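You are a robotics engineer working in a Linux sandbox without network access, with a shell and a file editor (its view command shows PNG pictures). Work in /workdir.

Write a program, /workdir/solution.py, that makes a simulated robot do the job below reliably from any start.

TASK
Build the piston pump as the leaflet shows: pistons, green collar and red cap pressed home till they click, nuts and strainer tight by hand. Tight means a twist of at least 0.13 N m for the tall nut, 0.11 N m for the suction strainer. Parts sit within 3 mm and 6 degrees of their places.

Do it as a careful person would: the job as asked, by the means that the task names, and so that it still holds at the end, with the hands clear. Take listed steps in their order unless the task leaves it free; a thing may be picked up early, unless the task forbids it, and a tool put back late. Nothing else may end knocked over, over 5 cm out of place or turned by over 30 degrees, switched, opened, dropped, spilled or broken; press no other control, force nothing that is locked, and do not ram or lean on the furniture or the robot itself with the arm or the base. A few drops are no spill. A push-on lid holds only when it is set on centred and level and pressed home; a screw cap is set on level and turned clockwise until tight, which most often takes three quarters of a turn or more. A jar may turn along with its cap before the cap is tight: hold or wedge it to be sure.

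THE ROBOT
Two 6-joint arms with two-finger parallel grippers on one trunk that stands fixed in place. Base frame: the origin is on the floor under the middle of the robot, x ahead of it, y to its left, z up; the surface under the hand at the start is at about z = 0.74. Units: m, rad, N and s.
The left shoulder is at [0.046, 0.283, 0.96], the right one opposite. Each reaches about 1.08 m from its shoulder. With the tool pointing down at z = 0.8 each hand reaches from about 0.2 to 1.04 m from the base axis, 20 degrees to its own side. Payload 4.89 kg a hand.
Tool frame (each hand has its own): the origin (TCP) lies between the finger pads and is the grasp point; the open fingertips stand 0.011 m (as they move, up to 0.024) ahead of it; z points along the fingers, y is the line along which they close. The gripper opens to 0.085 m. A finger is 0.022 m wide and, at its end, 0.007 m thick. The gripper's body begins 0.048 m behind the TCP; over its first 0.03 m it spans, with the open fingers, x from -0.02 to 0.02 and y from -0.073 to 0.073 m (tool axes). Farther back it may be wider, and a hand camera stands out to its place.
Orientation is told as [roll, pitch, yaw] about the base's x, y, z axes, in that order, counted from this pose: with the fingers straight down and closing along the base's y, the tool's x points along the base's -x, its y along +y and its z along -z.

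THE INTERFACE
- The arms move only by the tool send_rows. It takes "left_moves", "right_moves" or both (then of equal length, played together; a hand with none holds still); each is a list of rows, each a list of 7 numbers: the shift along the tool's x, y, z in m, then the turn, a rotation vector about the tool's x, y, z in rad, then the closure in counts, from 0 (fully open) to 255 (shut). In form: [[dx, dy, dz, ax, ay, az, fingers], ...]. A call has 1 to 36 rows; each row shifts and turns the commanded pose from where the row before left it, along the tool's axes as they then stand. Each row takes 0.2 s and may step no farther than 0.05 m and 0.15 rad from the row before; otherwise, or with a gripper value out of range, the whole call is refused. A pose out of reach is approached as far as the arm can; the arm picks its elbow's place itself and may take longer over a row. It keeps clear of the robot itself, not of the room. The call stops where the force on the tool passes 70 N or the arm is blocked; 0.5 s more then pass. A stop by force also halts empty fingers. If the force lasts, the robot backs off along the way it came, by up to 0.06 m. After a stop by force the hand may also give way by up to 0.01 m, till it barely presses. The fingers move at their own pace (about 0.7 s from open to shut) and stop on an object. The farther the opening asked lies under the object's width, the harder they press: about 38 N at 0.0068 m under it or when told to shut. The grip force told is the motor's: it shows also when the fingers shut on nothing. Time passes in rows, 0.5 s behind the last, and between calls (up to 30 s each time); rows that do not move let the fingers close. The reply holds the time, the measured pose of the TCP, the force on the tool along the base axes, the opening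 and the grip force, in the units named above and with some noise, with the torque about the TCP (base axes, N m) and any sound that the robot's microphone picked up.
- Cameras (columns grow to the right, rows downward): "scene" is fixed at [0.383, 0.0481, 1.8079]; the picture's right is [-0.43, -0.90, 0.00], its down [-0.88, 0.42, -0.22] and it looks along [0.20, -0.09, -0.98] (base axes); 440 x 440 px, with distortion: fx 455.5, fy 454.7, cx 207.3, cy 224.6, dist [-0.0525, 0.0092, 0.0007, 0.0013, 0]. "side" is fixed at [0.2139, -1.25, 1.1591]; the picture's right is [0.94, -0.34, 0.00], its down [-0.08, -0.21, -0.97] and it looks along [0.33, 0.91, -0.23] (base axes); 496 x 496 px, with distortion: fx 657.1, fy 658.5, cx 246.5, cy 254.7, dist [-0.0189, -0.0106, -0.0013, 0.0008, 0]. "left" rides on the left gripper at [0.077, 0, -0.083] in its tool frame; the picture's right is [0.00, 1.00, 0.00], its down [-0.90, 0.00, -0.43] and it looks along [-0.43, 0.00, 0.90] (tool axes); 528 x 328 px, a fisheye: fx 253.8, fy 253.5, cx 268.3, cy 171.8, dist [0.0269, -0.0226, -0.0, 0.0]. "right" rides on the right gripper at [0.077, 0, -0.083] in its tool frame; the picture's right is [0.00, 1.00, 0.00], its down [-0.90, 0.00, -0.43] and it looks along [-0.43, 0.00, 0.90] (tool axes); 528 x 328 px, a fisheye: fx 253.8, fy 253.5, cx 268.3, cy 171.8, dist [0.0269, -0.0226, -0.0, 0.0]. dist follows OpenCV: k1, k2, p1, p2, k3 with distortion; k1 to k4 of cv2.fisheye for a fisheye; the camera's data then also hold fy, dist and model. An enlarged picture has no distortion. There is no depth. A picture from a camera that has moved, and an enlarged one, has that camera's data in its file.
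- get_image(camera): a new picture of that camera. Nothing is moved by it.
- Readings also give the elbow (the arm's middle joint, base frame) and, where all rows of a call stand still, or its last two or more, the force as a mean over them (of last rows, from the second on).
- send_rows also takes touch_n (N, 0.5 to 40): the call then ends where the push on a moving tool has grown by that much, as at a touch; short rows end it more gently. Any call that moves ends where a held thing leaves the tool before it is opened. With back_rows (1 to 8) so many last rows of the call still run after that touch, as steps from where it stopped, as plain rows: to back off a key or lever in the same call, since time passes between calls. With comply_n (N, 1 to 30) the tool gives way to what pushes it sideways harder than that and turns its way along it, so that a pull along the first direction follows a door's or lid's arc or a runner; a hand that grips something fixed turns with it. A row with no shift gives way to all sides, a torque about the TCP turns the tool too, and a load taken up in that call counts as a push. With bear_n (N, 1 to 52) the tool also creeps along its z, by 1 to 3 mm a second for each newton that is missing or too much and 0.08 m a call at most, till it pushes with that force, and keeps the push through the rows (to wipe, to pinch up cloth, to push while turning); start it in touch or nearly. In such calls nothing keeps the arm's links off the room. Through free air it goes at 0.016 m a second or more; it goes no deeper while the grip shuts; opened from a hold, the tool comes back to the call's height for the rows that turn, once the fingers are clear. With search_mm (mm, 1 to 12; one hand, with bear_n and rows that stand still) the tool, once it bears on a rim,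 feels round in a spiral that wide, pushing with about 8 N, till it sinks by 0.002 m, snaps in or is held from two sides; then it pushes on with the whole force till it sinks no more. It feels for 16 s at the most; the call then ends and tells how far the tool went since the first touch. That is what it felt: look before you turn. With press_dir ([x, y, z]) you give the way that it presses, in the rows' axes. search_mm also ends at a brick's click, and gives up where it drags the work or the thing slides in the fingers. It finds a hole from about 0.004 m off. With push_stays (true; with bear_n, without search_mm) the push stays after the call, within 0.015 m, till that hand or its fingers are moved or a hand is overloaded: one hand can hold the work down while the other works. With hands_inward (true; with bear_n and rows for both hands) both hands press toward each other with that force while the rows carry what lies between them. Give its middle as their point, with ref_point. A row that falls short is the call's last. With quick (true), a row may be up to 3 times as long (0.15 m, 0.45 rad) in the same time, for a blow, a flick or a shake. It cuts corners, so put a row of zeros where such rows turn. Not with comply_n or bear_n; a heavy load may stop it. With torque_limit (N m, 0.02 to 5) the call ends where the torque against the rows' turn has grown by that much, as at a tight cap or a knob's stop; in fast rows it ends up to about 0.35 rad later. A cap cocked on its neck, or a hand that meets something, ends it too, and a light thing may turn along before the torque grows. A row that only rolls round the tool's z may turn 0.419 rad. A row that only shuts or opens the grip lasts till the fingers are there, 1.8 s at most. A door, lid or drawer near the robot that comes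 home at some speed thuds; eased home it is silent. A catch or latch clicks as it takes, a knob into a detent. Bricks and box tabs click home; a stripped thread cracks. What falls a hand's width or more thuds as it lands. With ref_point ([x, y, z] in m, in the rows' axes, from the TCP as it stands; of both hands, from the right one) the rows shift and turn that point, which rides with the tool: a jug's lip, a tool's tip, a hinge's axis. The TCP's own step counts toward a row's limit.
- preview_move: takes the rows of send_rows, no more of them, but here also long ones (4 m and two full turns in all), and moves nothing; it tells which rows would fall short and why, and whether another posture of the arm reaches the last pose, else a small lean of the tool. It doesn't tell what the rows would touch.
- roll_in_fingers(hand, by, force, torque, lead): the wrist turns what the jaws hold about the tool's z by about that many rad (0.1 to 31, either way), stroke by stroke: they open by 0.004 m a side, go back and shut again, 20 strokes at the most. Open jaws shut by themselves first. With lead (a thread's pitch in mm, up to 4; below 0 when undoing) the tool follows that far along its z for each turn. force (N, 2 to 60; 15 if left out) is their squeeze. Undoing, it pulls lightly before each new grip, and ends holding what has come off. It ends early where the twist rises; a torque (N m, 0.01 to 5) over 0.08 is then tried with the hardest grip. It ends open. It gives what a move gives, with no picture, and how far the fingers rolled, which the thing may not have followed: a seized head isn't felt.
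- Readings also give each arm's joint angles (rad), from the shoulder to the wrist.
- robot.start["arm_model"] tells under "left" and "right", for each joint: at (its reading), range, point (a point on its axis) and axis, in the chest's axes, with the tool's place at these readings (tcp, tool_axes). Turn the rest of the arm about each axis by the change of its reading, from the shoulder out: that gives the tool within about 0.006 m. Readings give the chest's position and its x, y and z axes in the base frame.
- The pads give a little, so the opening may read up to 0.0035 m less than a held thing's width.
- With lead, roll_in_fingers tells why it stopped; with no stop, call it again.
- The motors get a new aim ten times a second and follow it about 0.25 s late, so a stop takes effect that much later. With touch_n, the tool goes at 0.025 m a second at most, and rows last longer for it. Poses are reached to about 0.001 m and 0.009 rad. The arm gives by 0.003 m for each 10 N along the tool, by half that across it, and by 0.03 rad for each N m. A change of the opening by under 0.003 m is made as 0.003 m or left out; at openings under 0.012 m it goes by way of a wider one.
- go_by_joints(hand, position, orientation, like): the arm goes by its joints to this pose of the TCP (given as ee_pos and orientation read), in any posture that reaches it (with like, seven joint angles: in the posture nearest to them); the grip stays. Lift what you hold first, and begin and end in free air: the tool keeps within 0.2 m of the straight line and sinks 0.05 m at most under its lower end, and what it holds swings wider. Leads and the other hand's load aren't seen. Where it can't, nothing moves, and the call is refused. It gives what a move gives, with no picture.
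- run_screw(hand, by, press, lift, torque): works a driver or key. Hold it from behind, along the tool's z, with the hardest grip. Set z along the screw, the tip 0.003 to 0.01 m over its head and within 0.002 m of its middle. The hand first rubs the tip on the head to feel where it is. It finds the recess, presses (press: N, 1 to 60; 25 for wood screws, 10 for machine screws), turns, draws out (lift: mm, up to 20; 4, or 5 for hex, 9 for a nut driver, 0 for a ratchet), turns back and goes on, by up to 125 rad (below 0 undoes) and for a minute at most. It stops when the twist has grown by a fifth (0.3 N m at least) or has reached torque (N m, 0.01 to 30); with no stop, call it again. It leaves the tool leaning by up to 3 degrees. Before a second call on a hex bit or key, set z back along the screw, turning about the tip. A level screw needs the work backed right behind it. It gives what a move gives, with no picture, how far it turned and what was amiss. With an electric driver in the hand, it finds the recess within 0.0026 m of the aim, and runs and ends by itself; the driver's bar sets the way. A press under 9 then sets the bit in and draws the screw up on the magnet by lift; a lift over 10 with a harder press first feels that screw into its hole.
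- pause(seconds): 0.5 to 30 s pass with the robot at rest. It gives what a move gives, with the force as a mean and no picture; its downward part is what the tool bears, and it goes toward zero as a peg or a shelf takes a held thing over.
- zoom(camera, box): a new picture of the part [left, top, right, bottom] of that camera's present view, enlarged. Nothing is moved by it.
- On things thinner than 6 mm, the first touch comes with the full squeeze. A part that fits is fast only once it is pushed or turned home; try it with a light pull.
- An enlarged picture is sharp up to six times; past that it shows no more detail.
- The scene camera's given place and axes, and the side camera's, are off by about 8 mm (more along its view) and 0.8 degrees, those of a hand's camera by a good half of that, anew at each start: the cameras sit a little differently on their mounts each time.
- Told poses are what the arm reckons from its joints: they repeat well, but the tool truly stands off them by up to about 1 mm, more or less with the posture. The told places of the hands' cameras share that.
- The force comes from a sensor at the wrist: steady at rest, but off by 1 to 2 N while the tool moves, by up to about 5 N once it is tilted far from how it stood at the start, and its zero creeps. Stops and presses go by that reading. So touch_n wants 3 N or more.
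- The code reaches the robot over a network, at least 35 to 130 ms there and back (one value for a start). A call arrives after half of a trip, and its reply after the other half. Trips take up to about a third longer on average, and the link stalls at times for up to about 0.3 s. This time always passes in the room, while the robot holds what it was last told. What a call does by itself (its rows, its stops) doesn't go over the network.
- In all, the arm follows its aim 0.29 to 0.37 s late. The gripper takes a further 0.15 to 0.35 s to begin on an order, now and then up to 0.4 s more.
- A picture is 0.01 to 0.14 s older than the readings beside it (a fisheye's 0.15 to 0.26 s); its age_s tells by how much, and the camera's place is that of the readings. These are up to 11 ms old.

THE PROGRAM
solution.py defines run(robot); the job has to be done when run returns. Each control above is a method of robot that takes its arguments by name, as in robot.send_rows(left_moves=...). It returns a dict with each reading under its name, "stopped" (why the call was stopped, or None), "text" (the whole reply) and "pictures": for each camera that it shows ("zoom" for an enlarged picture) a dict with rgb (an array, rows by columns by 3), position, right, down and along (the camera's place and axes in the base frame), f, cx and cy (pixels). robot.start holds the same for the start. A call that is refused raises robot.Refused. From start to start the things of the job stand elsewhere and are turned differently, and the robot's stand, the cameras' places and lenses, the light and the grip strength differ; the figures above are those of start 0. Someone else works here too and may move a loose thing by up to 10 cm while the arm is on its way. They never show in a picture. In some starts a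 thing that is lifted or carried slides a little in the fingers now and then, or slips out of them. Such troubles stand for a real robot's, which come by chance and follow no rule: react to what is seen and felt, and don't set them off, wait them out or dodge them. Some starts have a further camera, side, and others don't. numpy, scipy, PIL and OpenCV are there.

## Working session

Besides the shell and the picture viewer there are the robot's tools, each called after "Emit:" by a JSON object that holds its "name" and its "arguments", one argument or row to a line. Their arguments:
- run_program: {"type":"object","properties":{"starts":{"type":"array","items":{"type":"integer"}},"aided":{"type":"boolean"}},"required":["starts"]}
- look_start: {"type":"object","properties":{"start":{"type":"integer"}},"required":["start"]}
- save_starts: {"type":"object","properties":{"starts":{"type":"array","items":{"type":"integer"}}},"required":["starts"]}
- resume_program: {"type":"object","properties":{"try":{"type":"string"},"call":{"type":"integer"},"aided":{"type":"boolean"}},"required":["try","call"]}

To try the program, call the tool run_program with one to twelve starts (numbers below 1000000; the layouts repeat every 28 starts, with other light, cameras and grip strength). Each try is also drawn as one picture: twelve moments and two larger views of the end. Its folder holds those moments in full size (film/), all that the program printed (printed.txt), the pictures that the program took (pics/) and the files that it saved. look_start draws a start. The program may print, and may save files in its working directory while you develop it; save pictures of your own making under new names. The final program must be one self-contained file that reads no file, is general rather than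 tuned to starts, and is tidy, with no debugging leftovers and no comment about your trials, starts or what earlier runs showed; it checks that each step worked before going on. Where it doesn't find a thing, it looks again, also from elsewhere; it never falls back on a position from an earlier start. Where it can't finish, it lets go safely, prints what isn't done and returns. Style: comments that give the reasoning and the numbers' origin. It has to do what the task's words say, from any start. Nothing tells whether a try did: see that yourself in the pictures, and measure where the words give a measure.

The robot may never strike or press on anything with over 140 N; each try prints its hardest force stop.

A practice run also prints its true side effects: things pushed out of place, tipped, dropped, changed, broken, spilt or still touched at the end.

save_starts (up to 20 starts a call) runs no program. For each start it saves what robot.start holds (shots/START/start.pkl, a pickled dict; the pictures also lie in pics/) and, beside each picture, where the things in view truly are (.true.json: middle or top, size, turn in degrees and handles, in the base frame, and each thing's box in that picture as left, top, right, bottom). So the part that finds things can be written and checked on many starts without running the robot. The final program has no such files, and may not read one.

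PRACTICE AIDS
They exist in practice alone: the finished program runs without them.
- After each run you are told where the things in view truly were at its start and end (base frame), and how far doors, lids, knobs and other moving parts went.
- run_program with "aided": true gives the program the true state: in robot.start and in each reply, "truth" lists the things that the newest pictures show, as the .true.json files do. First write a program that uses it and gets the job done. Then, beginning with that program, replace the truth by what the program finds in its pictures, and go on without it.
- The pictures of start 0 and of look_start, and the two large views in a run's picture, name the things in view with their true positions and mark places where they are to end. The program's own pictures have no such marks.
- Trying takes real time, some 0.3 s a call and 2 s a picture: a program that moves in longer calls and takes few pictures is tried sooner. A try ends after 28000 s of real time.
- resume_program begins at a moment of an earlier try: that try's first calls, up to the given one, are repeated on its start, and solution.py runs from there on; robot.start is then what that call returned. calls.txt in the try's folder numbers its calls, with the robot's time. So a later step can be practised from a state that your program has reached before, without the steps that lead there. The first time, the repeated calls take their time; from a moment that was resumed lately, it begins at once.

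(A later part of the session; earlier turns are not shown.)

```bash
cd /workdir && ls && wc -l src/*.py && cat src/a_geometry.py src/b_parts.py
```

```text
bak
build.py
dev.py
explib.py
fitdim.py
g1.pkl
g1.py
g2.py
g3.py
g4.py
g5.py
lg.sh
main.py
mont.py
pg.py
pics
runs
shots
solution.py
src
start0
t1.py
t10.py
t11.py
t12.py
t13.py
t14.py
t15.py
t16.py
t17.py
t2.py
t3.py
t4.py
t5.py
t6.py
t7.py
t8.py
t9.py
tr.py
v
wrap.py
x_arr.py
x_nut.py
  197 src/a_geometry.py
  151 src/b_parts.py
  163 src/c_vision.py
  167 src/d_finding.py
  187 src/e_hand.py
   95 src/f_plan.py
  202 src/g_cell.py
  115 src/h_fetch.py
  258 src/i_job.py
 1535 total
"""Builds the piston pump in the order of its leaflet.

Each hand camera is first calibrated on the pump's housing. Every part is then found by fitting a
model of its edges to enlarged pictures, picked, measured again between the fingers, put in its place
by feel, and checked there before the next one is fetched.

Lengths are in mm and angles in rad, except at the robot's interface. A pose is a 4 x 4 matrix in the
base frame. The parts' dimensions were measured from pictures taken from several sides.
"""
import cv2
import numpy as np
from scipy.optimize import least_squares
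from scipy.spatial import cKDTree
from scipy.spatial.transform import Rotation

DEG = np.pi / 180
UP = np.array([0., 0., 1.])


# ---------------------------------------------------------------------------------------- poses

def pose(at=(0, 0, 0), yaw=0., pitch=0., roll=0.):
    matrix = np.eye(4)
    matrix[:3, :3] = Rotation.from_euler("xyz", [roll, pitch, yaw]).as_matrix()
    matrix[:3, 3] = at
    return matrix


def nudge(six):
    """The pose of a small shift (first three numbers) and turn (last three, a rotation vector)."""
    matrix = np.eye(4)
    matrix[:3, :3] = cv2.Rodrigues(np.asarray(six[3:], float))[0]
    matrix[:3, 3] = six[:3]
    return matrix


def inverse(frame):
    return np.linalg.inv(frame)


def apply(frame, points):
    return np.asarray(points, float) @ frame[:3, :3].T + frame[:3, 3]


def origin(frame):
    return frame[:3, 3].copy()


def shifted(frame, by):
    return pose(by) @ frame


def yaw_of(frame):
    return np.arctan2(frame[1, 0], frame[0, 0])


def tilt_of(frame):
    return np.arccos(np.clip(frame[2, 2], -1, 1))


def wrap(angle, period=2 * np.pi):
    return (angle + period / 2) % period - period / 2


def polar(radius, angle, z=0.):
    return np.array([radius * np.cos(angle), radius * np.sin(angle), z])


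def length(vector):
    return float(np.linalg.norm(vector))


def span(reach, step):
    """Evenly spaced values from -reach to reach, with 0 among them."""
    count = int(round(reach / step))
    return np.arange(-count, count + 1) * step


def grid(reach, step, axes=((1, 0, 0), (0, 1, 0))):
    """Shifts that fill a disc in the plane of two axes."""
    a, b = (v.ravel() for v in np.meshgrid(span(reach, step), span(reach, step)))
    return (np.c_[a, b] @ np.asarray(axes, float))[np.hypot(a, b) <= reach + step / 2]


# --------------------------------------------------------------------------------------- shapes

class Shape:
    """What a camera can see of a thing: its edges, and the solids that may hide them."""
    SKIN = 0.3                                   # solids are this much thinner than their edges
    RAY = np.geomspace(0.7, 130, 30)             # where a line of sight is tested for solids

    def __init__(self, spacing=2.):
        self.spacing = spacing
        self.points, self.tangents = np.zeros((0, 3)), np.zeros((0, 3))
        self.walls, self.solids = [], []

    def _add(self, points, tangents):
        self.points = np.vstack([self.points, points])
        self.tangents = np.vstack([self.tangents, tangents])
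        return self

    def _segment(self, a, b):
        a, b = np.asarray(a, float), np.asarray(b, float)
        count = max(2, int(length(b - a) / self.spacing))
        share = (np.arange(count)[:, None] + 0.5) / count
        return a + (b - a) * share, np.tile((b - a) / length(b - a), (count, 1))

    def line(self, a, b):
        return self._add(*self._segment(a, b))

    def circle(self, radius, z, at=(0, 0), frame=np.eye(4), flutes=0, depth=0.):
        a = np.linspace(0, 2 * np.pi, max(14, int(2 * np.pi * radius / self.spacing)), endpoint=False)
        points, ahead = (np.c_[at[0] + r * np.cos(b), at[1] + r * np.sin(b), np.full(len(a), z)]
                         for b in (a, a + 1e-4) for r in [radius * (1 - depth * np.sin(flutes * b / 2) ** 2)])
        tangents = (ahead - points) / np.linalg.norm(ahead - points, axis=1)[:, None]
        return self._add(apply(frame, points), tangents @ frame[:3, :3].T)

    def polygon(self, corners, z, rounding=0.):
        """The sides of a polygon, without their ends where the corners are rounded."""
        corners = np.c_[corners, np.full(len(corners), z)]
        for a, b in zip(corners, np.roll(corners, -1, axis=0)):
            trim = (b - a) / length(b - a) * rounding
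            self.line(a + trim, b - trim)
        return self

    def drum(self, profile, at=(0, 0), bore=0., outline=True):
        """A turned solid; the profile is a list of (radius, z), rising."""
        radii, heights = np.array(profile, float).T

        def inside(p):
            r = np.hypot(p[..., 0] - at[0], p[..., 1] - at[1])
            return ((p[..., 2] > heights[0] + self.SKIN) & (p[..., 2] < heights[-1] - self.SKIN)
                    & (r < np.interp(p[..., 2], heights, radii) - self.SKIN) & (r >= bore + self.SKIN * (bore > 0)))
        self.solids.append(inside)
        if outline:
            self.walls += [(np.array(at, float), r0, z0 + 0.5, z1 - 0.5)
                           for (r0, z0), (r1, z1) in zip(profile, profile[1:]) if r0 == r1 and z1 - z0 > 3]
        return self

    def prism(self, corners, z0, z1):
        """A convex upright solid; the corners run anticlockwise."""
        corners = np.asarray(corners, float)
        sides = np.roll(corners, -1, axis=0) - corners
        normals = np.c_[sides[:, 1], -sides[:, 0]] / np.linalg.norm(sides, axis=1)[:, None]
        limits = (normals * corners).sum(axis=1) - self.SKIN
        self.solids.append(lambda p: (p[..., 2] > z0 + self.SKIN) & (p[..., 2] < z1 - self.SKIN)
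                           & (p[..., :2] @ normals.T < limits).all(axis=-1))
        return self

    def contains(self, points):
        return np.any([inside(points) for inside in self.solids], axis=0)

    def seen(self, frame, view, others=()):
        """The edges that the view can show when the thing stands at frame: points and tangents in the
        thing's own axes. others lists the (shape, pose) of things that may be in the way."""
        eye = apply(inverse(frame), view.eye)
        parts = [(self.points, self.tangents)]
        for at, radius, z0, z1 in self.walls:
            dx, dy = eye[:2] - at
            if np.hypot(dx, dy) > 2 * radius:
                half = np.arccos(radius / np.hypot(dx, dy))
                for angle in np.arctan2(dy, dx) + np.array([-half, half]):
                    parts.append(self._segment(polar(radius, angle, z0) + [*at, 0], polar(radius, angle, z1) + [*at, 0]))
        points, tangents = (np.vstack(column) for column in zip(*parts))
        sight = (eye - points) / np.linalg.norm(eye - points, axis=1)[:, None]
        rays = points[:, None] + sight[:, None] * self.RAY[:, None]
        hidden = self.contains(rays).any(axis=1) | (np.abs((sight * tangents).sum(axis=1)) > 0.97)
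        for shape, where in [*others, *view.fingers]:
            hidden |= shape.contains(apply(inverse(where) @ frame, rays)).any(axis=1)
        shown = ~hidden & view.holds(apply(frame, points))
        return points[shown], tangents[shown]


def rectangle(x0, x1, y0, y1):
    return [(x0, y0), (x1, y0), (x1, y1), (x0, y1)]


def hexagon(across_flats, at=(0, 0)):
    return [polar(across_flats / np.sqrt(3), k * 60 * DEG)[:2] + at for k in range(6)]


def tip_depth(opening):
    """How far the fingertips stand ahead of the TCP: they swing on 57.5 mm links whose pivots lie
    5.7 mm outside the pads of the shut gripper; 11 mm when open, 24.5 mm at the most."""
    return np.sqrt(57.5 ** 2 - (opening / 2 - 5.7) ** 2) - 33.0


def finger_shape(opening):
    """The fingers in the hand's axes (x ahead, z up): pads, their backs, and the links above them."""
    shape, tip = Shape(), -tip_depth(opening)
    for side in (-1, 1):
        for half_width, inner, outer, z0, z1 in ((11.8, -0.4, 8.5, tip - 0.8, tip + 40), (9, 0, 15, tip + 8, tip + 45),
                                                 (21, -1.5, 45, tip + 36, 90)):
            y0, y1 = sorted([side * (opening / 2 + inner), side * (opening / 2 + outer)])
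            shape.prism(rectangle(-half_width, half_width, y0, y1), z0, z1)
    return shape


# --------------------------------------------------------------- the fixtures, and the pump's plan
# The housing's axes: origin on the bench under its middle, x towards the element of the leaflet's step 4.

DECK = 34.                                       # the housing's top, over the bench
SEAT = 27.                                       # the floor of the main bearing's seat
STUD_CIRCLE, STUD_TOP = 55., 99.
STUD_ANGLES = np.array([60, -60, 192]) * DEG     # uneven, so that the ring fits one way only
ELEMENT_ANGLES = np.array([0, 120, -120]) * DEG
DOWEL_CIRCLE, DOWEL_SPACING = 59.5, 17.


def housing_shape():
    shape = Shape(spacing=4.)
    shape.polygon(rectangle(-91, 91, -91, 91), 7.3, rounding=12).prism(rectangle(-91, 91, -91, 91), 0, 7.3)
    shape.prism(rectangle(-72, 72, -72, 72), 7, 15.2)
    for x, y in rectangle(-62, 62, -62, 62):
        shape.circle(4.1, 15.2, (x, y))
    shape.circle(70, DECK).drum([(71, 15), (71, DECK - 1), (70, DECK)], bore=21.2, outline=False)
    shape.circle(22.15, DECK).circle(11.15, SEAT - 0.7)
    for angle in STUD_ANGLES:
        at = polar(STUD_CIRCLE, angle)[:2]
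        shape.drum([(4.87, DECK + 8), (4.87, STUD_TOP - 18), (5, STUD_TOP)], at).circle(4.2, STUD_TOP, at)
    for angle in ELEMENT_ANGLES:
        for side in (-1, 1):
            at = apply(pose(yaw=angle), [DOWEL_CIRCLE, side * DOWEL_SPACING / 2, 0])[:2]
            shape.drum([(2.96, DECK + 2), (2.96, DECK + 15)], at).circle(2, DECK + 16, at)
    return shape


HOUSING = housing_shape()


# ------------------------------------------------------------------------------ the loose parts
# A part's axes: origin in the middle of its foot, z up as it sits in the pump.

def loop(radius, z, count=12):
    return np.array([polar(radius, k * 2 * np.pi / count, z) for k in range(count)])


def flank(radius, z0, z1):
    """Points within the outline of a part that lies on its side."""
    return np.array([(0, y, z) for y in span(0.6 * radius, 0.3 * radius) for z in np.linspace(z0, z1, 8)])


def lying(height, dip=0., period=2 * np.pi):
    """The rest of a part on its side, x down: its foot's middle so high, its top lower by so many degrees."""
    return pose((0, 0, height), pitch=(90 + dip) * DEG), period


class Kind:
    """A sort of part. period is the turn after which it looks the same (0 if it is round). paint and side
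    are the (points, colour) that tell it from things of a like outline, standing and lying. rests lists the
    (pose, period) in which it may be found; from the first it is ready to be fitted."""

    def __init__(self, name, count, radius, height, shape, paint, period=0., side=None, rests=()):
        self.name, self.count, self.radius, self.height = name, count, radius, height
        self.shape, self.paint, self.period, self.side = shape, paint, period, side
        self.rests = [(np.eye(4), period)] * bool(paint) + list(rests)
        self.middle = np.array([0, 0, height / 2])
        self.colours = {colour for _, colour in paint[:1] + [side] * bool(side)}


def element_shape():
    """x points away from the pump's middle: the port is near the inner face, which has the bore."""
    shape = Shape().prism(rectangle(-15.9, 15.9, -15, 15), 0, 25.2).prism(rectangle(-15.1, 15.1, -14.2, 14.2), 0, 26)
    shape.polygon(rectangle(-15.9, 15.9, -15, 15), 25.2, rounding=2.5)
    shape.polygon(rectangle(-15.1, 15.1, -14.2, 14.2), 26, rounding=2.5)
    shape.spacing = 1.
    shape.circle(6.2, 26, PORT).circle(5.2, 0, frame=pose(BORE, pitch=90 * DEG))
    for side in (-1, 1):
        shape.circle(3.6, 26, (DOWELS_AT, side * DOWEL_SPACING / 2)).circle(3.25, 25.6, (DOWELS_AT, side * DOWEL_SPACING / 2))
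    return shape


def camshaft_shape():
    """x points to the cam's high side."""
    cam = (THROW, 0)
    shape = Shape(1.5).drum([(10, 0), (10, 22)], outline=False).drum([(15.5, 22), (15.5, 24)], cam).circle(15.5, 24, cam)
    shape.drum([(12.4, 24), (12.4, 36.8), (11.2, 38)], cam).circle(11.2, 38, cam).circle(12.4, 36.8, cam)
    return shape.drum([(7, 38), (7, 62.8), (5.8, 64)]).circle(5.8, 64).circle(7, 62.8)


def ring_shape():
    """x points to the brass nipple."""
    shape = Shape(4.).drum([(66, 0), (66, 12)], bore=27, outline=False).circle(65.6, 12).circle(27.2, 12)
    shape.spacing = 1.2                          # the small features alone tell how it is turned
    for angle in STUD_ANGLES:
        shape.circle(5.6, 12, polar(STUD_CIRCLE, angle))
    shape.drum([(5.9, 12), (5.9, 20), (4.7, NIPPLE[2])], NIPPLE[:2]).circle(4.7, NIPPLE[2], NIPPLE).circle(11, 12, NIPPLE)
    shape.drum([(10.5, 12), (10.5, 16.6), (6, 16.7), (6, 28), (4.8, OUTLET[2])], OUTLET[:2], outline=False)
    return shape.circle(4.8, OUTLET[2], OUTLET)


def nut_shape():
    shape = Shape(1.).prism(hexagon(16.9), 0, 10.7).drum([(8.5, 0), (8.5, 10.7), (7.65, 12)], bore=5.5, outline=False)
    return shape.polygon(hexagon(15.3), 12, 1).polygon(hexagon(16.9), 10.7, 1).circle(5.8, 12).circle(5.35, 11)


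def piston_shape():
    """z runs from the head's face to the tip of the stem."""
    shape = Shape(0.8).drum([(7, 0), (7, 2.7), (6.3, 2.8), (6.3, 12), (4, 12.1), (4, 26)], outline=False)
    shape.circle(7, 0).circle(7, 2.7).circle(4, 25.3)
    shape.walls.append((np.zeros(2), 4, 14, 24.5))
    return shape


def tube_shape():
    shape = Shape(1.).drum([(4, 0), (5, 1), (5, 8), (7.5, 8.01), (7.5, 22), (5, 22.01), (5, 29), (4, 30)])
    for radius, z in ((4, 0), (5, 3.2), (5, 4.8), (7.5, 8)):      # end, O-ring and shoulder; both ends are alike
        shape.circle(radius, z).circle(radius, 30 - z)
    return shape


def bearing_shape(radius, height, edges):
    shape = Shape().drum([(radius, 0), (radius, height - 0.7), (edges[0], height)], bore=edges[-1], outline=False)
    for edge in edges:
        shape.circle(edge, height)
    return shape


PORT, BORE, DOWELS_AT = np.array([-6.9, 0, 26]), np.array([-15.9, 0, 14]), 8.6      # on an element
THROW = 2.                                       # the cam's middle lies this far off the shaft's
NIPPLE, OUTLET = np.array([47, 0, 21.1]), np.array([-27.8, 38.1, 29.1])      # their tops, on the ring
TRAY_TOP, PEG_SHOULDER, RACK_TOP = 16., 24., 27.7
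RACK_SLOTS = [pose((-20.2, y, 16.8), pitch=87 * DEG) for y in (-46, 0, 46)]  # the pistons droop by 3 degrees

MAIN_BEARING = Kind("main bearing", 1, 21, 12, bearing_shape(21, 12, (20.2, 17.9, 12.3, 10)),
                    [(loop(15, 12), "dark"), (loop(19.1, 12), "grey")])
CAM_BEARING = Kind("cam bearing", 1, 19, 14, bearing_shape(19, 14, (18.5, 17.1, 13.8, 12.5)), [(loop(15.4, 14), "orange")])
ELEMENT = Kind("pump element", 3, 21, 26, element_shape(), [(loop(11.5, 26)[[0, 3, 4, 8, 9]], "grey")], 2 * np.pi)
CAMSHAFT = Kind("camshaft", 1, 17.5, 64, camshaft_shape(), [(loop(3, 64), "grey")], 2 * np.pi)
COLLAR = Kind("green collar", 1, 17, 8,
              Shape(1.1).drum([(16.5, 0), (16.5, 8)], bore=7, outline=False)
              .circle(16.5, 8, flutes=20, depth=0.03).circle(7.3, 7.2, flutes=20, depth=0.03), [(loop(12, 8), "green")], 18 * DEG)
TUBE = Kind("transfer tube", 3, 7.5, 30, tube_shape(), [(loop(2, 30, 6), "brass")],
            side=(flank(7.5, 9, 21), "brass"), rests=[lying(7.5, period=np.pi)])
RING = Kind("collector ring", 1, 66, 29, ring_shape(), [(loop(32, 12), "grey")], 2 * np.pi)
NUT = Kind("tall nut", 3, 10, 12, nut_shape(), [(loop(6.8, 12), "grey")], 60 * DEG,
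           rests=[(pose((0, 0, PEG_SHOULDER - TRAY_TOP)), 60 * DEG)]
           + [(pose((0, 0, 5), pitch=35 * DEG) @ pose(yaw=turn), 2 * np.pi) for turn in (0, 30 * DEG)])
CAP = Kind("red cap", 1, 10, 15, Shape(1.5).drum([(10, 0), (10, 14), (9, 15)]).circle(10, 14).circle(10, 0),
           [(loop(5, 15), "red")])
STRAINER = Kind("suction strainer", 1, 17, 37.5,
                Shape().drum([(16.7, 0), (16.7, 33.8), (17, 33.9), (17, 36.8), (16.2, 37.5)])
                .circle(17, 36.8).circle(16.4, 12).circle(16.7, 0), [(loop(10, 37.5), "dark")])
PISTON = Kind("sprung piston", 3, 7, 26, piston_shape(), [], side=(flank(6.3, 4, 11), "brass"), rests=[lying(7, 6)])
BAR = rectangle(-8, 8, -68.2, 68.2)              # the rack's x runs into its holes
RACK = Kind("piston rack", 1, 70, RACK_TOP, Shape(3.).prism(BAR, 0, RACK_TOP).polygon(BAR, RACK_TOP),
            [(np.array([(0, y, RACK_TOP) for y in span(60, 10)]), "blue")], np.pi)
KINDS = [MAIN_BEARING, ELEMENT, RACK, PISTON, CAMSHAFT, CAM_BEARING, COLLAR, TUBE, RING, NUT, CAP, STRAINER]
```

```bash
cd /workdir && cat src/f_plan.py src/h_fetch.py
```

```text
# ------------------------------------------------------------------------------------- the plan

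class Grip:
    """A hold on a part: across this width, the hand at this pose in the part's axes."""

    def __init__(self, kind, width, frame):
        self.kind, self.width, self.frame = kind, width, frame

    def rise(self):
        """How far the hand has to draw back for the fingertips to clear the part by 6 mm."""
        return apply(inverse(self.frame), self.kind.shape.points)[:, 2].max() + tip_depth(self.width) + 6


def grips(kind, width, tips):
    """Holds across this width, with the fingertips at each of these poses on the part."""
    return [Grip(kind, width, frame @ pose(UP * tip_depth(width))) for frame in tips]


def all_round(low, count=24):
    return [pose(UP * low, k * 2 * np.pi / count) for k in range(count)]


# The holds in which a part can go to its place: as low on it as the fingers have room there.
GRIPS = [
    *grips(MAIN_BEARING, 42, all_round(5)),
    # Across its width the fingers keep 6 mm outward of its middle, to pass the stud at 192 degrees.
    *grips(ELEMENT, 30, [pose((6, 0, 12), turn) for turn in (0, np.pi)]),
    *grips(ELEMENT, 31.8, [pose((0, 0, 12), turn) for turn in (90 * DEG, -90 * DEG)]),
    # By head and spring, the pads 3 mm short of the spring's end. The hand leans back to pass the studs,
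    # and may lean aside to pass a tall neighbour.
    *grips(PISTON, 14, [pose(pitch=-90 * DEG) @ pose(roll=roll) @ pose((-2, 0, -5), 0, -14 * DEG) for roll in span(12 * DEG, 12 * DEG)]),
    *grips(CAMSHAFT, 14, all_round(46)),
    *grips(CAM_BEARING, 38, all_round(8)),
    *grips(COLLAR, 33, all_round(2.8)),
    *grips(TUBE, 15, all_round(11)),
    # The ring is too wide for the hand: one finger goes into its hole, midway between two stud holes.
    *grips(RING, 41.3, [pose(polar(45.3, angle, 2.5), angle + side * 90 * DEG)
                        for angle in (np.array([[0], [126], [246]]) + span(20, 20)).ravel() * DEG for side in (-1, 1)]),
    *grips(NUT, 17, all_round(4, 6)),
    *grips(CAP, 20, all_round(4)),
    *grips(STRAINER, 33.4, all_round(21)),
]
# Where a part that is not upright is taken, to be stood up: its width there, and how far from its foot.
WAISTS = {TUBE: (15, 15), NUT: (17, 6), CAMSHAFT: (14, 52), CAP: (20, 9), STRAINER: (33.4, 20)}
LEAN_BACK, LEAN_OVER = 28 * DEG, 62 * DEG        # the camera, and the wrist, then just keep off the bench


def grips_on(thing, bench):
    """The ways to hold a part as it rests."""
    kind, axis = thing.kind, thing.frame[:3, 2]
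    if not thing.askew:
        return [grip for grip in GRIPS if grip.kind is kind]
    # With its top towards the camera, the hand can stand it up by leaning over. With upright fingers it can
    # at least be laid down elsewhere.
    width, waist = WAISTS[kind]
    middle, heading, tips = apply(thing.frame, UP * waist), np.arctan2(axis[1], axis[0]), []
    for turn, lean in ((np.pi, np.clip(tilt_of(thing.frame) - LEAN_OVER, 0, LEAN_BACK)), (np.pi, 0), (0, 0)):
        depth = (middle[2] - bench - thing.level - 1.5 - 11 * np.sin(lean)) / np.cos(lean)      # 1.5 mm to spare
        tips.append(inverse(thing.frame) @ pose(middle, heading + turn, -lean) @ pose(-UP * min(depth, 6)))
    return grips(kind, width, tips)


class Step:
    """A part and its place on the housing, and how it gets there.
    entry: it first meets its guide so far before that place.
    yaw: the hand's there, for a part that may sit turned any way.
    drop: it is let go so far before its place, where the fingers have no room to go on.
    force: the fingertips then push it home with this, opened by straddle and bearing top over its foot.
    click: whether that makes a sound.
    torque: it is screwed on instead, to this twist; run is the turn that takes it to its seat."""

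    def __init__(self, kind, place, entry, yaw=None, drop=0., force=10., straddle=0., top=None, click=False, torque=0., run=0.):
        self.kind, self.place, self.entry, self.yaw, self.drop = kind, place, entry, yaw, drop
        self.force, self.straddle, self.top, self.click = force, straddle, top or kind.height, click
        self.torque, self.run = torque, run
        self.way = place[:3, 2] * (1 if kind is PISTON else -1)


def leaflet():
    elements = [pose(yaw=angle) @ pose((DOWEL_CIRCLE - DOWELS_AT, 0, DECK)) for angle in ELEMENT_ANGLES]
    shaft = pose((0, 0, SEAT + 12 - 22), -90 * DEG)               # its flange rests on the main bearing
    ring = pose((0, 0, DECK + 26 + 14))                           # it rests on the tubes' shoulders
    # The twists are those asked for, with room for the 0.04 N m by which the wrist's sensor may be off.
    return [Step(MAIN_BEARING, pose((0, 0, SEAT)), DECK - SEAT, 0, drop=3.7, straddle=22),
            *[Step(ELEMENT, element, 16) for element in elements],
            *[Step(PISTON, element @ pose(BORE - [12, 0, 0], pitch=90 * DEG), 14, force=25, click=True) for element in elements],
            Step(CAMSHAFT, shaft, 22),
            Step(CAM_BEARING, shaft @ pose((THROW, 0, 24)), 14, 0, drop=8.5, straddle=27),
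            Step(COLLAR, shaft @ pose((0, 0, 38)), 26, 0, drop=2, force=30, straddle=18, click=True),
            *[Step(TUBE, element @ pose(PORT - 8 * UP), 8, 0, force=20) for element in elements],
            Step(RING, ring, STUD_TOP - ring[2, 3], force=30, straddle=62, top=12),
            *[Step(NUT, ring @ pose(polar(STUD_CIRCLE, angle, 12)), 13, torque=0.2, run=39) for angle in STUD_ANGLES],
            Step(CAP, ring @ pose((*OUTLET[:2], 18.5)), 10.6, 0, force=25, click=True),
            Step(STRAINER, ring @ pose((*NIPPLE[:2], 12)), 9, torque=0.17, run=20)]

# ------------------------------------------------------------------------------- fetching a part

class Fetcher(Bench):
    GAP = 4.                                     # between a pad and the part, before the fingers close

    def placing(self, hand, step, grip):
        """The hand's pose that puts the part, so held, in its place."""
        place, turn = hand.housing @ step.place, yaw_of(grip.frame)
        if step.torque:                          # with the wrist wound back for a first stroke
            place = pose(origin(place), hand.WOUND - 10 * DEG - hand.twist(pose(origin(place))) - turn)
        elif step.yaw is not None:
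            place = pose(origin(place), yaw_of(hand.housing) + step.yaw - turn)
        return place @ grip.frame

    def picks(self, thing):
        """The ways to pick a part up as (strain, hand, grip), the easiest first."""
        obstacles = self.around(thing.middle, without=thing.rack or thing)
        ways = [(self.strain(hand, thing.frame @ grip.frame, grip.width + 2 * self.GAP, obstacles) + (hand is not self.active), hand, grip)
                for hand in self.hands for grip in grips_on(thing, hand.housing[2, 3])]
        return sorted([way for way in ways if way[0] < np.inf], key=lambda way: way[0])

    def direct(self, thing, step):
        """The easiest (strain, hand, grip) that takes the part straight to its place, or None."""
        ways = [(strain + self.strain(hand, shifted(self.placing(hand, step, grip), UP * step.entry)) + 10 * abs(grip.frame[1, 2]), hand, grip)
                for strain, hand, grip in ([] if thing.askew else self.picks(thing))]
        return min([way for way in ways if way[0] < np.inf], key=lambda way: way[0], default=None)

    def rests_for(self, hand, grip, attitude, near, without=None):
        """Poses of this attitude on the free mat in which the hand can put the part down, the nearest first."""
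        room = cKDTree(self.obstacles(without)[:, :2]).query(self.bare[:, :2])[0]
        spots = self.bare[room > grip.kind.radius + 30, :2]
        for spot in sorted(spots, key=lambda spot: length(spot - near[:2])):
            rests = [pose((*spot, hand.housing[2, 3]), turn) @ attitude for turn in span(np.pi, 30 * DEG)[1:]]
            rest = min(rests, key=lambda rest: self.strain(hand, rest @ grip.frame))
            if self.strain(hand, rest @ grip.frame) < np.inf:
                if self.strain(hand, rest @ grip.frame, grip.width + 7, self.around(origin(rest), without)) < np.inf:
                    yield rest

    def plan(self, thing, step):
        """The hand and grip to pick a part with, and where to put it down first if it cannot go straight to
        its place: because it lies on its side, or is out of reach of the hand that gets to the pump."""
        way = self.direct(thing, step)
        if way:
            return *way[1:], None
        kind, picks = thing.kind, self.picks(thing)
        as_it_lies = shifted(thing.frame, -np.r_[thing.middle[:2], self.housing[2, 3] + thing.level])
        for attitude, will_do in ((kind.rests[0][0], lambda moved: self.direct(moved, step)),
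                                  (as_it_lies, lambda moved: any(tilt_of(grip.frame) < 80 * DEG for *_, grip in self.picks(moved)))):
            for _, hand, grip in picks[:6]:
                if tilt_of(attitude @ grip.frame) < LEAN_OVER + 18 * DEG:
                    for rest in self.rests_for(hand, grip, attitude, thing.middle, thing):
                        if will_do(Thing(kind, rest)):
                            return hand, grip, rest
        return None, None, None

    def grasp(self, hand, thing, grip):
        """Lowers the open fingers round a part and closes them."""
        kind, pick = thing.kind, thing.frame @ grip.frame
        before = pick @ pose(UP * grip.rise())
        hand.open_to(grip.width + 2 * self.GAP)
        if tilt_of(pick) > 5 * DEG:
            self.travel(hand, before)
        hand.settle(before)
        self.loose = [other for other in self.loose if other is not thing]
        if kind is not PISTON:                   # of a piston the fingers now hide too much
            view = hand.look(thing.middle, max(85, 2.6 * kind.radius))
            if scan(view, kind.shape, [thing.frame], grid(1.4, 0.7), 0.7)[0][0] < 0.3:
                raise Trouble(f"the {kind.name} is no longer where it was")
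        if hand.feel(pick, step=3) > 1.5:
            raise Trouble(f"the fingers met something on their way to the {kind.name}")
        # The hand has arrived a little off, which counts except across the pads: they centre the part.
        miss = inverse(pick) @ hand.pose
        hand.load = Grip(kind, grip.width, grip.frame @ shifted(miss, (0, -miss[1, 3], 0)))
        hand.open_to(0)
        if thing.rack:
            if hand.feel(shifted(hand.aim, -17 * thing.frame[:3, 2]), touch=10, step=3) > 3:
                hand.let_go()
                raise Trouble("the piston did not come out of the rack")
            hand.clear = hand.aim

    def put_down(self, hand, rest):
        kind, goal = hand.load.kind, rest @ hand.load.frame
        self.travel(hand, shifted(goal, UP * 20))
        hand.feel(shifted(goal, -UP * 5), step=3)
        self.loose.append(Thing(kind, rest))
        hand.let_go()

    def fetch(self, step):
        """Finds a part for this step and picks it up; returns the hand that holds it."""
        kind, spots, seen, misses = step.kind, list(self.SPOTS), None, 0
        for _ in range(60):
            things = self.known(kind)
            if not things:
                if not spots:
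                    break
                self.survey(spots.pop(0), self.missing())
                continue
            thing = max(things, key=lambda thing: (thing.quality > LIKELY, -(self.direct(thing, step) or [99])[0]))
            hand, grip, rest = self.plan(thing, step)
            looker, target = hand or self.nearest_hand(pose(thing.middle)), thing.rack or thing
            if seen != (looker, target):         # a hand goes by its own camera only
                seen = looker, target
                if not self.inspect(looker, target, yaw_of(thing.frame @ grip.frame) if grip else 0) and misses < 3:
                    misses += 1
                    self.survey((thing.middle - origin(self.housing))[:2], self.missing())
            elif hand is None:
                raise Trouble(f"the fingers have no way to get at the {kind.name}")
            else:
                self.grasp(hand, thing, grip)
                if rest is None:
                    return hand
                self.put_down(hand, rest)
                seen = None
        raise Trouble(f"no {kind.name} was found")
```

```bash
cd /workdir && cat src/g_cell.py
```

```text
# ------------------------------------------------------------------------- moving about the bench

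def thinned(points, step):
    return np.unique(np.round(points / step), axis=0) * step


class Bench:
    """The two hands, and what they know of the things around the housing."""
    # Where to look for parts, from the housing: a first round covers the mat, the rest overlap it.
    SPOTS = ([(x, y) for y in (300, 80, -170, -430) for x in (100, -110)]
             + [(0, y) for y in (-500, -300, -50, 190, 450)] + [(230, y) for y in (350, 100, -150, -420)])

    def __init__(self, robot):
        self.hands = [Hand(robot, "left"), Hand(robot, "right")]
        self.active = self.hands[1]
        self.housing = pose((600, 0, 740))       # until it is found; the task gives the bench's height
        self.loose, self.fitted, self.slots = [], [], list(RACK_SLOTS)
        self.tray, self.bare = np.zeros((0, 3)), np.zeros((0, 3))     # points on the nuts' tray; on free mat
        self.leaflet = np.inf                    # the x of its foot

    # ---- what is in the way

    def pump(self):
        """Points on the housing, its fixture and all that has been fitted, in the housing's axes."""
        fixture = [Shape(6.).polygon(rectangle(-a, a, -a, a), z).points for a, z in ((91, 7.3), (80, 16))]
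        return np.vstack([*fixture, HOUSING.points, *[apply(step.place, step.kind.shape.points) for step in self.fitted]])

    def obstacles(self, without=None):
        """Points on top of everything that stands on the bench."""
        things = [apply(thing.frame, thing.kind.shape.points) for thing in self.loose if thing is not without]
        return np.vstack([self.tray, apply(self.housing, self.pump()), *things])

    def room(self, frame, opening, obstacles):
        """How far the hand, coming down along its fingers to this pose, keeps from the obstacles. Its outline
        was measured: fingers 22 by 8 mm for the last 18 mm, widening to the knuckles; camera; body."""
        x, y, z = apply(inverse(frame), obstacles).T
        rise = z + tip_depth(opening)
        fingers = np.max([np.abs(x) - np.interp(rise, [18, 36, 38], [11, 13.5, 19.5]),
                          np.abs(y) - opening / 2 - np.interp(rise, [18, 48, 75], [8, 31, 42]), -rise], axis=0)
        camera = np.max([np.abs(x + 83) - 20, np.abs(y) - 20, 77 - z], axis=0)
        return float(np.min([fingers, camera, np.maximum(np.hypot(x, y) - 58, 80 - z)]))

    def strain(self, hand, frame, opening=0., obstacles=None):
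        """How awkward a pose is for the hand; infinite if it cannot be taken."""
        spare, twist = hand.posture(frame)
        spare = min(spare, hand.spare_reach(shifted(frame, UP * 50)))
        # The leaflet is a card some 0.45 m wide that leans back by a fifth of its height.
        x, y, z = apply(frame, [(-103, 0, 83), (0, 75, 55), (0, -75, 55), *loop(55, 260, 8)]).T
        hits = (x > self.leaflet + (z - self.housing[2, 3]) / 5 - 5) & (np.abs(y - self.housing[1, 3]) < 300)
        # Leaning far over towards the robot, the forearm would come down to the bench.
        folded = tilt_of(frame) > 35 * DEG and frame[0, 2] < 0.49 * np.sin(tilt_of(frame))
        if spare < 3 or abs(twist) > hand.WOUND + 3 * DEG or hits.any() or folded:
            return np.inf
        room = 8 if obstacles is None else min(self.room(frame, opening, obstacles), 8)
        return np.inf if room < 0 else 8 - room + 2 - min(spare, 100) / 50 + 0.5 * abs(twist) + 0.3 * abs(yaw_of(frame))

    def around(self, point, without=None):
        """The obstacles near a point, continued down to the bench for the sake of a leaning hand."""
        tops = self.obstacles(without)
        tops = tops[np.linalg.norm((tops - point)[:, :2], axis=1) < 330]
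        points = np.vstack([tops, *[thinned(tops, 3) - UP * depth for depth in range(15, 120, 15)]])
        return points[points[:, 2] > self.housing[2, 3]]

    def travel(self, hand, goal):
        """Up, across and down, no higher than what stands on the way asks for."""
        hang, spread = 25, 75 + 300 * np.sin(max(tilt_of(hand.aim), tilt_of(goal)))
        if hand.load:
            hang, spread = max(32, length(origin(hand.load.frame))), spread + hand.load.kind.radius
        here, there = origin(hand.aim), origin(goal)
        corners = []
        for end in (here, there):                # a corner beside the leaflet is left and entered along x
            x, y = (end - origin(self.housing))[:2]
            if x > 60 and abs(y) > 280 and abs(here[1] - there[1]) > 100:
                corners.append(end - (x - 60, 0, 0))
        route = [here, *corners, there]
        passed = np.vstack([np.linspace(a, b, 30) for a, b in zip(route, route[1:])])
        tops = self.obstacles()
        near = cKDTree(passed[:, :2]).query(tops[:, :2])[0] < spread
        height = max(tops[near, 2].max(initial=self.housing[2, 3]) + hang + 12, min(here[2], there[2]))
        legs = [hand.aim]
        for point, turned in zip(route, [hand.aim] * (len(route) - 1) + [goal]):
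            legs.append(hand.within_reach(shifted(turned, np.r_[point[:2], max(point[2], height)] - origin(turned)), 3))
        hand.move(*[b for a, b in zip(legs, legs[1:] + [goal]) if not np.allclose(a, b, atol=0.01)] or [goal])

    def rest(self, hand):
        """Sends a hand out of the way, high up on its own side."""
        aside = pose((400, hand.sign * 550, 1050))
        if length(origin(hand.aim) - origin(aside)) > 20:
            self.travel(hand, aside)

    def use(self, hand):
        self.rest(self.hands[hand is self.hands[0]])
        self.active = hand

    def nearest_hand(self, frame):
        """The hand in use if it gets there with ease, else the one that has more reach to spare."""
        return max(self.hands, key=lambda hand: min(hand.spare_reach(frame), 100) + 30 * (hand is self.active)
                   + min(hand.sign * frame[1, 3] + 150, 0))

    # ---- looking

    def calibrate(self):
        """Finds the housing, and has each hand look at it from five sides."""
        right, found = self.hands[1], None
        self.use(right)
        for x, y in ((560, -100), (560, 150), (560, -350), (400, -100)):
            right.move(right.within_reach(pose((x, y, 1110))))
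            found = find_housing(right.view((148, 0, 388, 240)), self.housing[2, 3])
            if found is not None:
                break
        else:
            raise Trouble("the housing was not found")
        self.housing = found
        for hand in self.hands[::-1]:
            self.use(hand)
            middle, views = apply(self.housing, UP * DECK), []
            for yaw, slant, distance in ((0, 25.5, 240), (0, 0, 240), (75, 25.5, 220), (0, 35, 320), (-75, 25.5, 220)):
                self.travel(hand, hand.facing(middle, distance, yaw * DEG, slant * DEG))
                views.append(hand.look(middle, 190))
            hand.mount_error, hand.housing, share = calibrate(views, self.housing)
            if share < 0.6:
                raise Trouble(f"the {hand.side} camera could not be calibrated")
            deck = apply(hand.housing, np.vstack([loop(radius, DECK, 20) for radius in (30, 38, 45)]))
            hand.white = np.nanmedian(np.vstack([view.colours(deck) for view in views]), axis=0)
            self.housing = hand.housing

    def survey(self, spot, kinds, least=FAINT):
        """Looks at 0.36 m of the bench about a spot, told from the housing, and notes what is there."""
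        point = origin(self.housing) + (*spot, 0)
        # The hand stays upright, 0.32 m over the bench, and never goes farther ahead than the housing's rim.
        frame = pose(point + (min(-8, 60 - spot[0]), 0, 320))
        hand = self.nearest_hand(frame)
        self.use(hand)
        self.travel(hand, hand.within_reach(frame))
        hand.open_to(85)
        view = hand.look(point, 360)
        things = [thing for thing in things_in(view, kinds, apply(hand.housing, self.pump())) if thing.quality > least]
        self.loose = distinct(self.loose + things)
        names = view.names()
        self.tray = thinned(np.vstack([self.tray, patch_points(view, names == "blue", 1, TRAY_TOP)]), (3, 3, 0.5))
        for rack in self.known(RACK):            # it is as blue as the tray
            self.tray = self.tray[np.linalg.norm(self.tray - rack.middle, axis=1) > 110]
        self.bare = thinned(np.vstack([self.bare, patch_points(view, names == "mat", 25, 0)]), (30, 30, 20))
        # A wide patch behind the housing that is no mat is the leaflet.
        for x, y, _ in patch_points(view, names != "mat", 25, 0) - origin(self.housing):
            if x > 170 and abs(y) < 150:
                self.leaflet = min(self.leaflet, self.housing[0, 3] + x - 25)

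    def known(self, kind):
        things = [thing for thing in self.loose if thing.kind is kind]
        if kind is PISTON:
            things += [Thing(PISTON, rack.frame @ slot, rack.quality, rack=rack) for rack in self.known(RACK) for slot in self.slots]
        return things

    def missing(self):
        had = [thing.kind for kind in KINDS for thing in self.known(kind) if thing.quality > LIKELY]
        had += [step.kind for step in self.fitted]
        return [kind for kind in KINDS if had.count(kind) < kind.count]

    def take_stock(self):
        for spot in self.SPOTS[:8]:
            self.survey(spot, [kind for kind in KINDS if kind is not PISTON], LIKELY)
        for spot in self.SPOTS[8:]:
            if self.missing():
                self.survey(spot, self.missing())

    def inspect(self, hand, thing, yaw):
        """Looks closely at a part, from two sides if need be, and corrects its pose. Forgets it if it is gone."""
        kind, obstacles = thing.kind, self.around(thing.middle)
        top = apply(thing.frame, kind.shape.points)[:, 2].max()
        over = [hand.within_reach(pose((*thing.middle[:2], top + 50 + 1.5 * max(kind.radius, 20) + higher), turn), 8)
                for turn in (yaw, 0) for higher in (0, 30, 60)]
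        over = [frame for frame in over if self.strain(hand, frame) < np.inf and self.room(frame, 85, obstacles) > 8]
        self.use(hand)
        for frame in [*over[:1], hand.facing(thing.middle, 250, 0, 10 * DEG)]:
            self.travel(hand, frame)
            hand.open_to(85)
            view = hand.look(thing.middle, max(85, 2.6 * kind.radius, 1.6 * kind.height))
            found = locate(view, kind, thing.middle, thing.level, 10)
            if found and found.quality > LIKELY:
                thing.frame, thing.quality = found.frame, found.quality
                if kind is RACK:
                    self.slots = [slot for slot in RACK_SLOTS if painted(view, PISTON, thing.frame @ slot) > 0.5]
                return True
        self.loose.remove(thing)
        return False

    def built(self, hand):
        return [(step.kind.shape, hand.housing @ step.place) for step in self.fitted]

    def oversee(self, hand):
        """Brings the camera over the pump. The housing has some play in its fixture and shifts under a push."""
        middle = apply(hand.housing, UP * DECK)
        self.travel(hand, hand.facing(middle, 240, 0))
        hand.open_to(85)
        share, found = refine(hand.look(middle, 190), HOUSING, hand.housing, [2, 2, 0, 0, 0, 0.02], others=self.built(hand))
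        if share > 0.5:
            change = inverse(hand.housing) @ found
            for each in self.hands:
                each.housing = each.housing @ change
            self.housing = hand.housing
```

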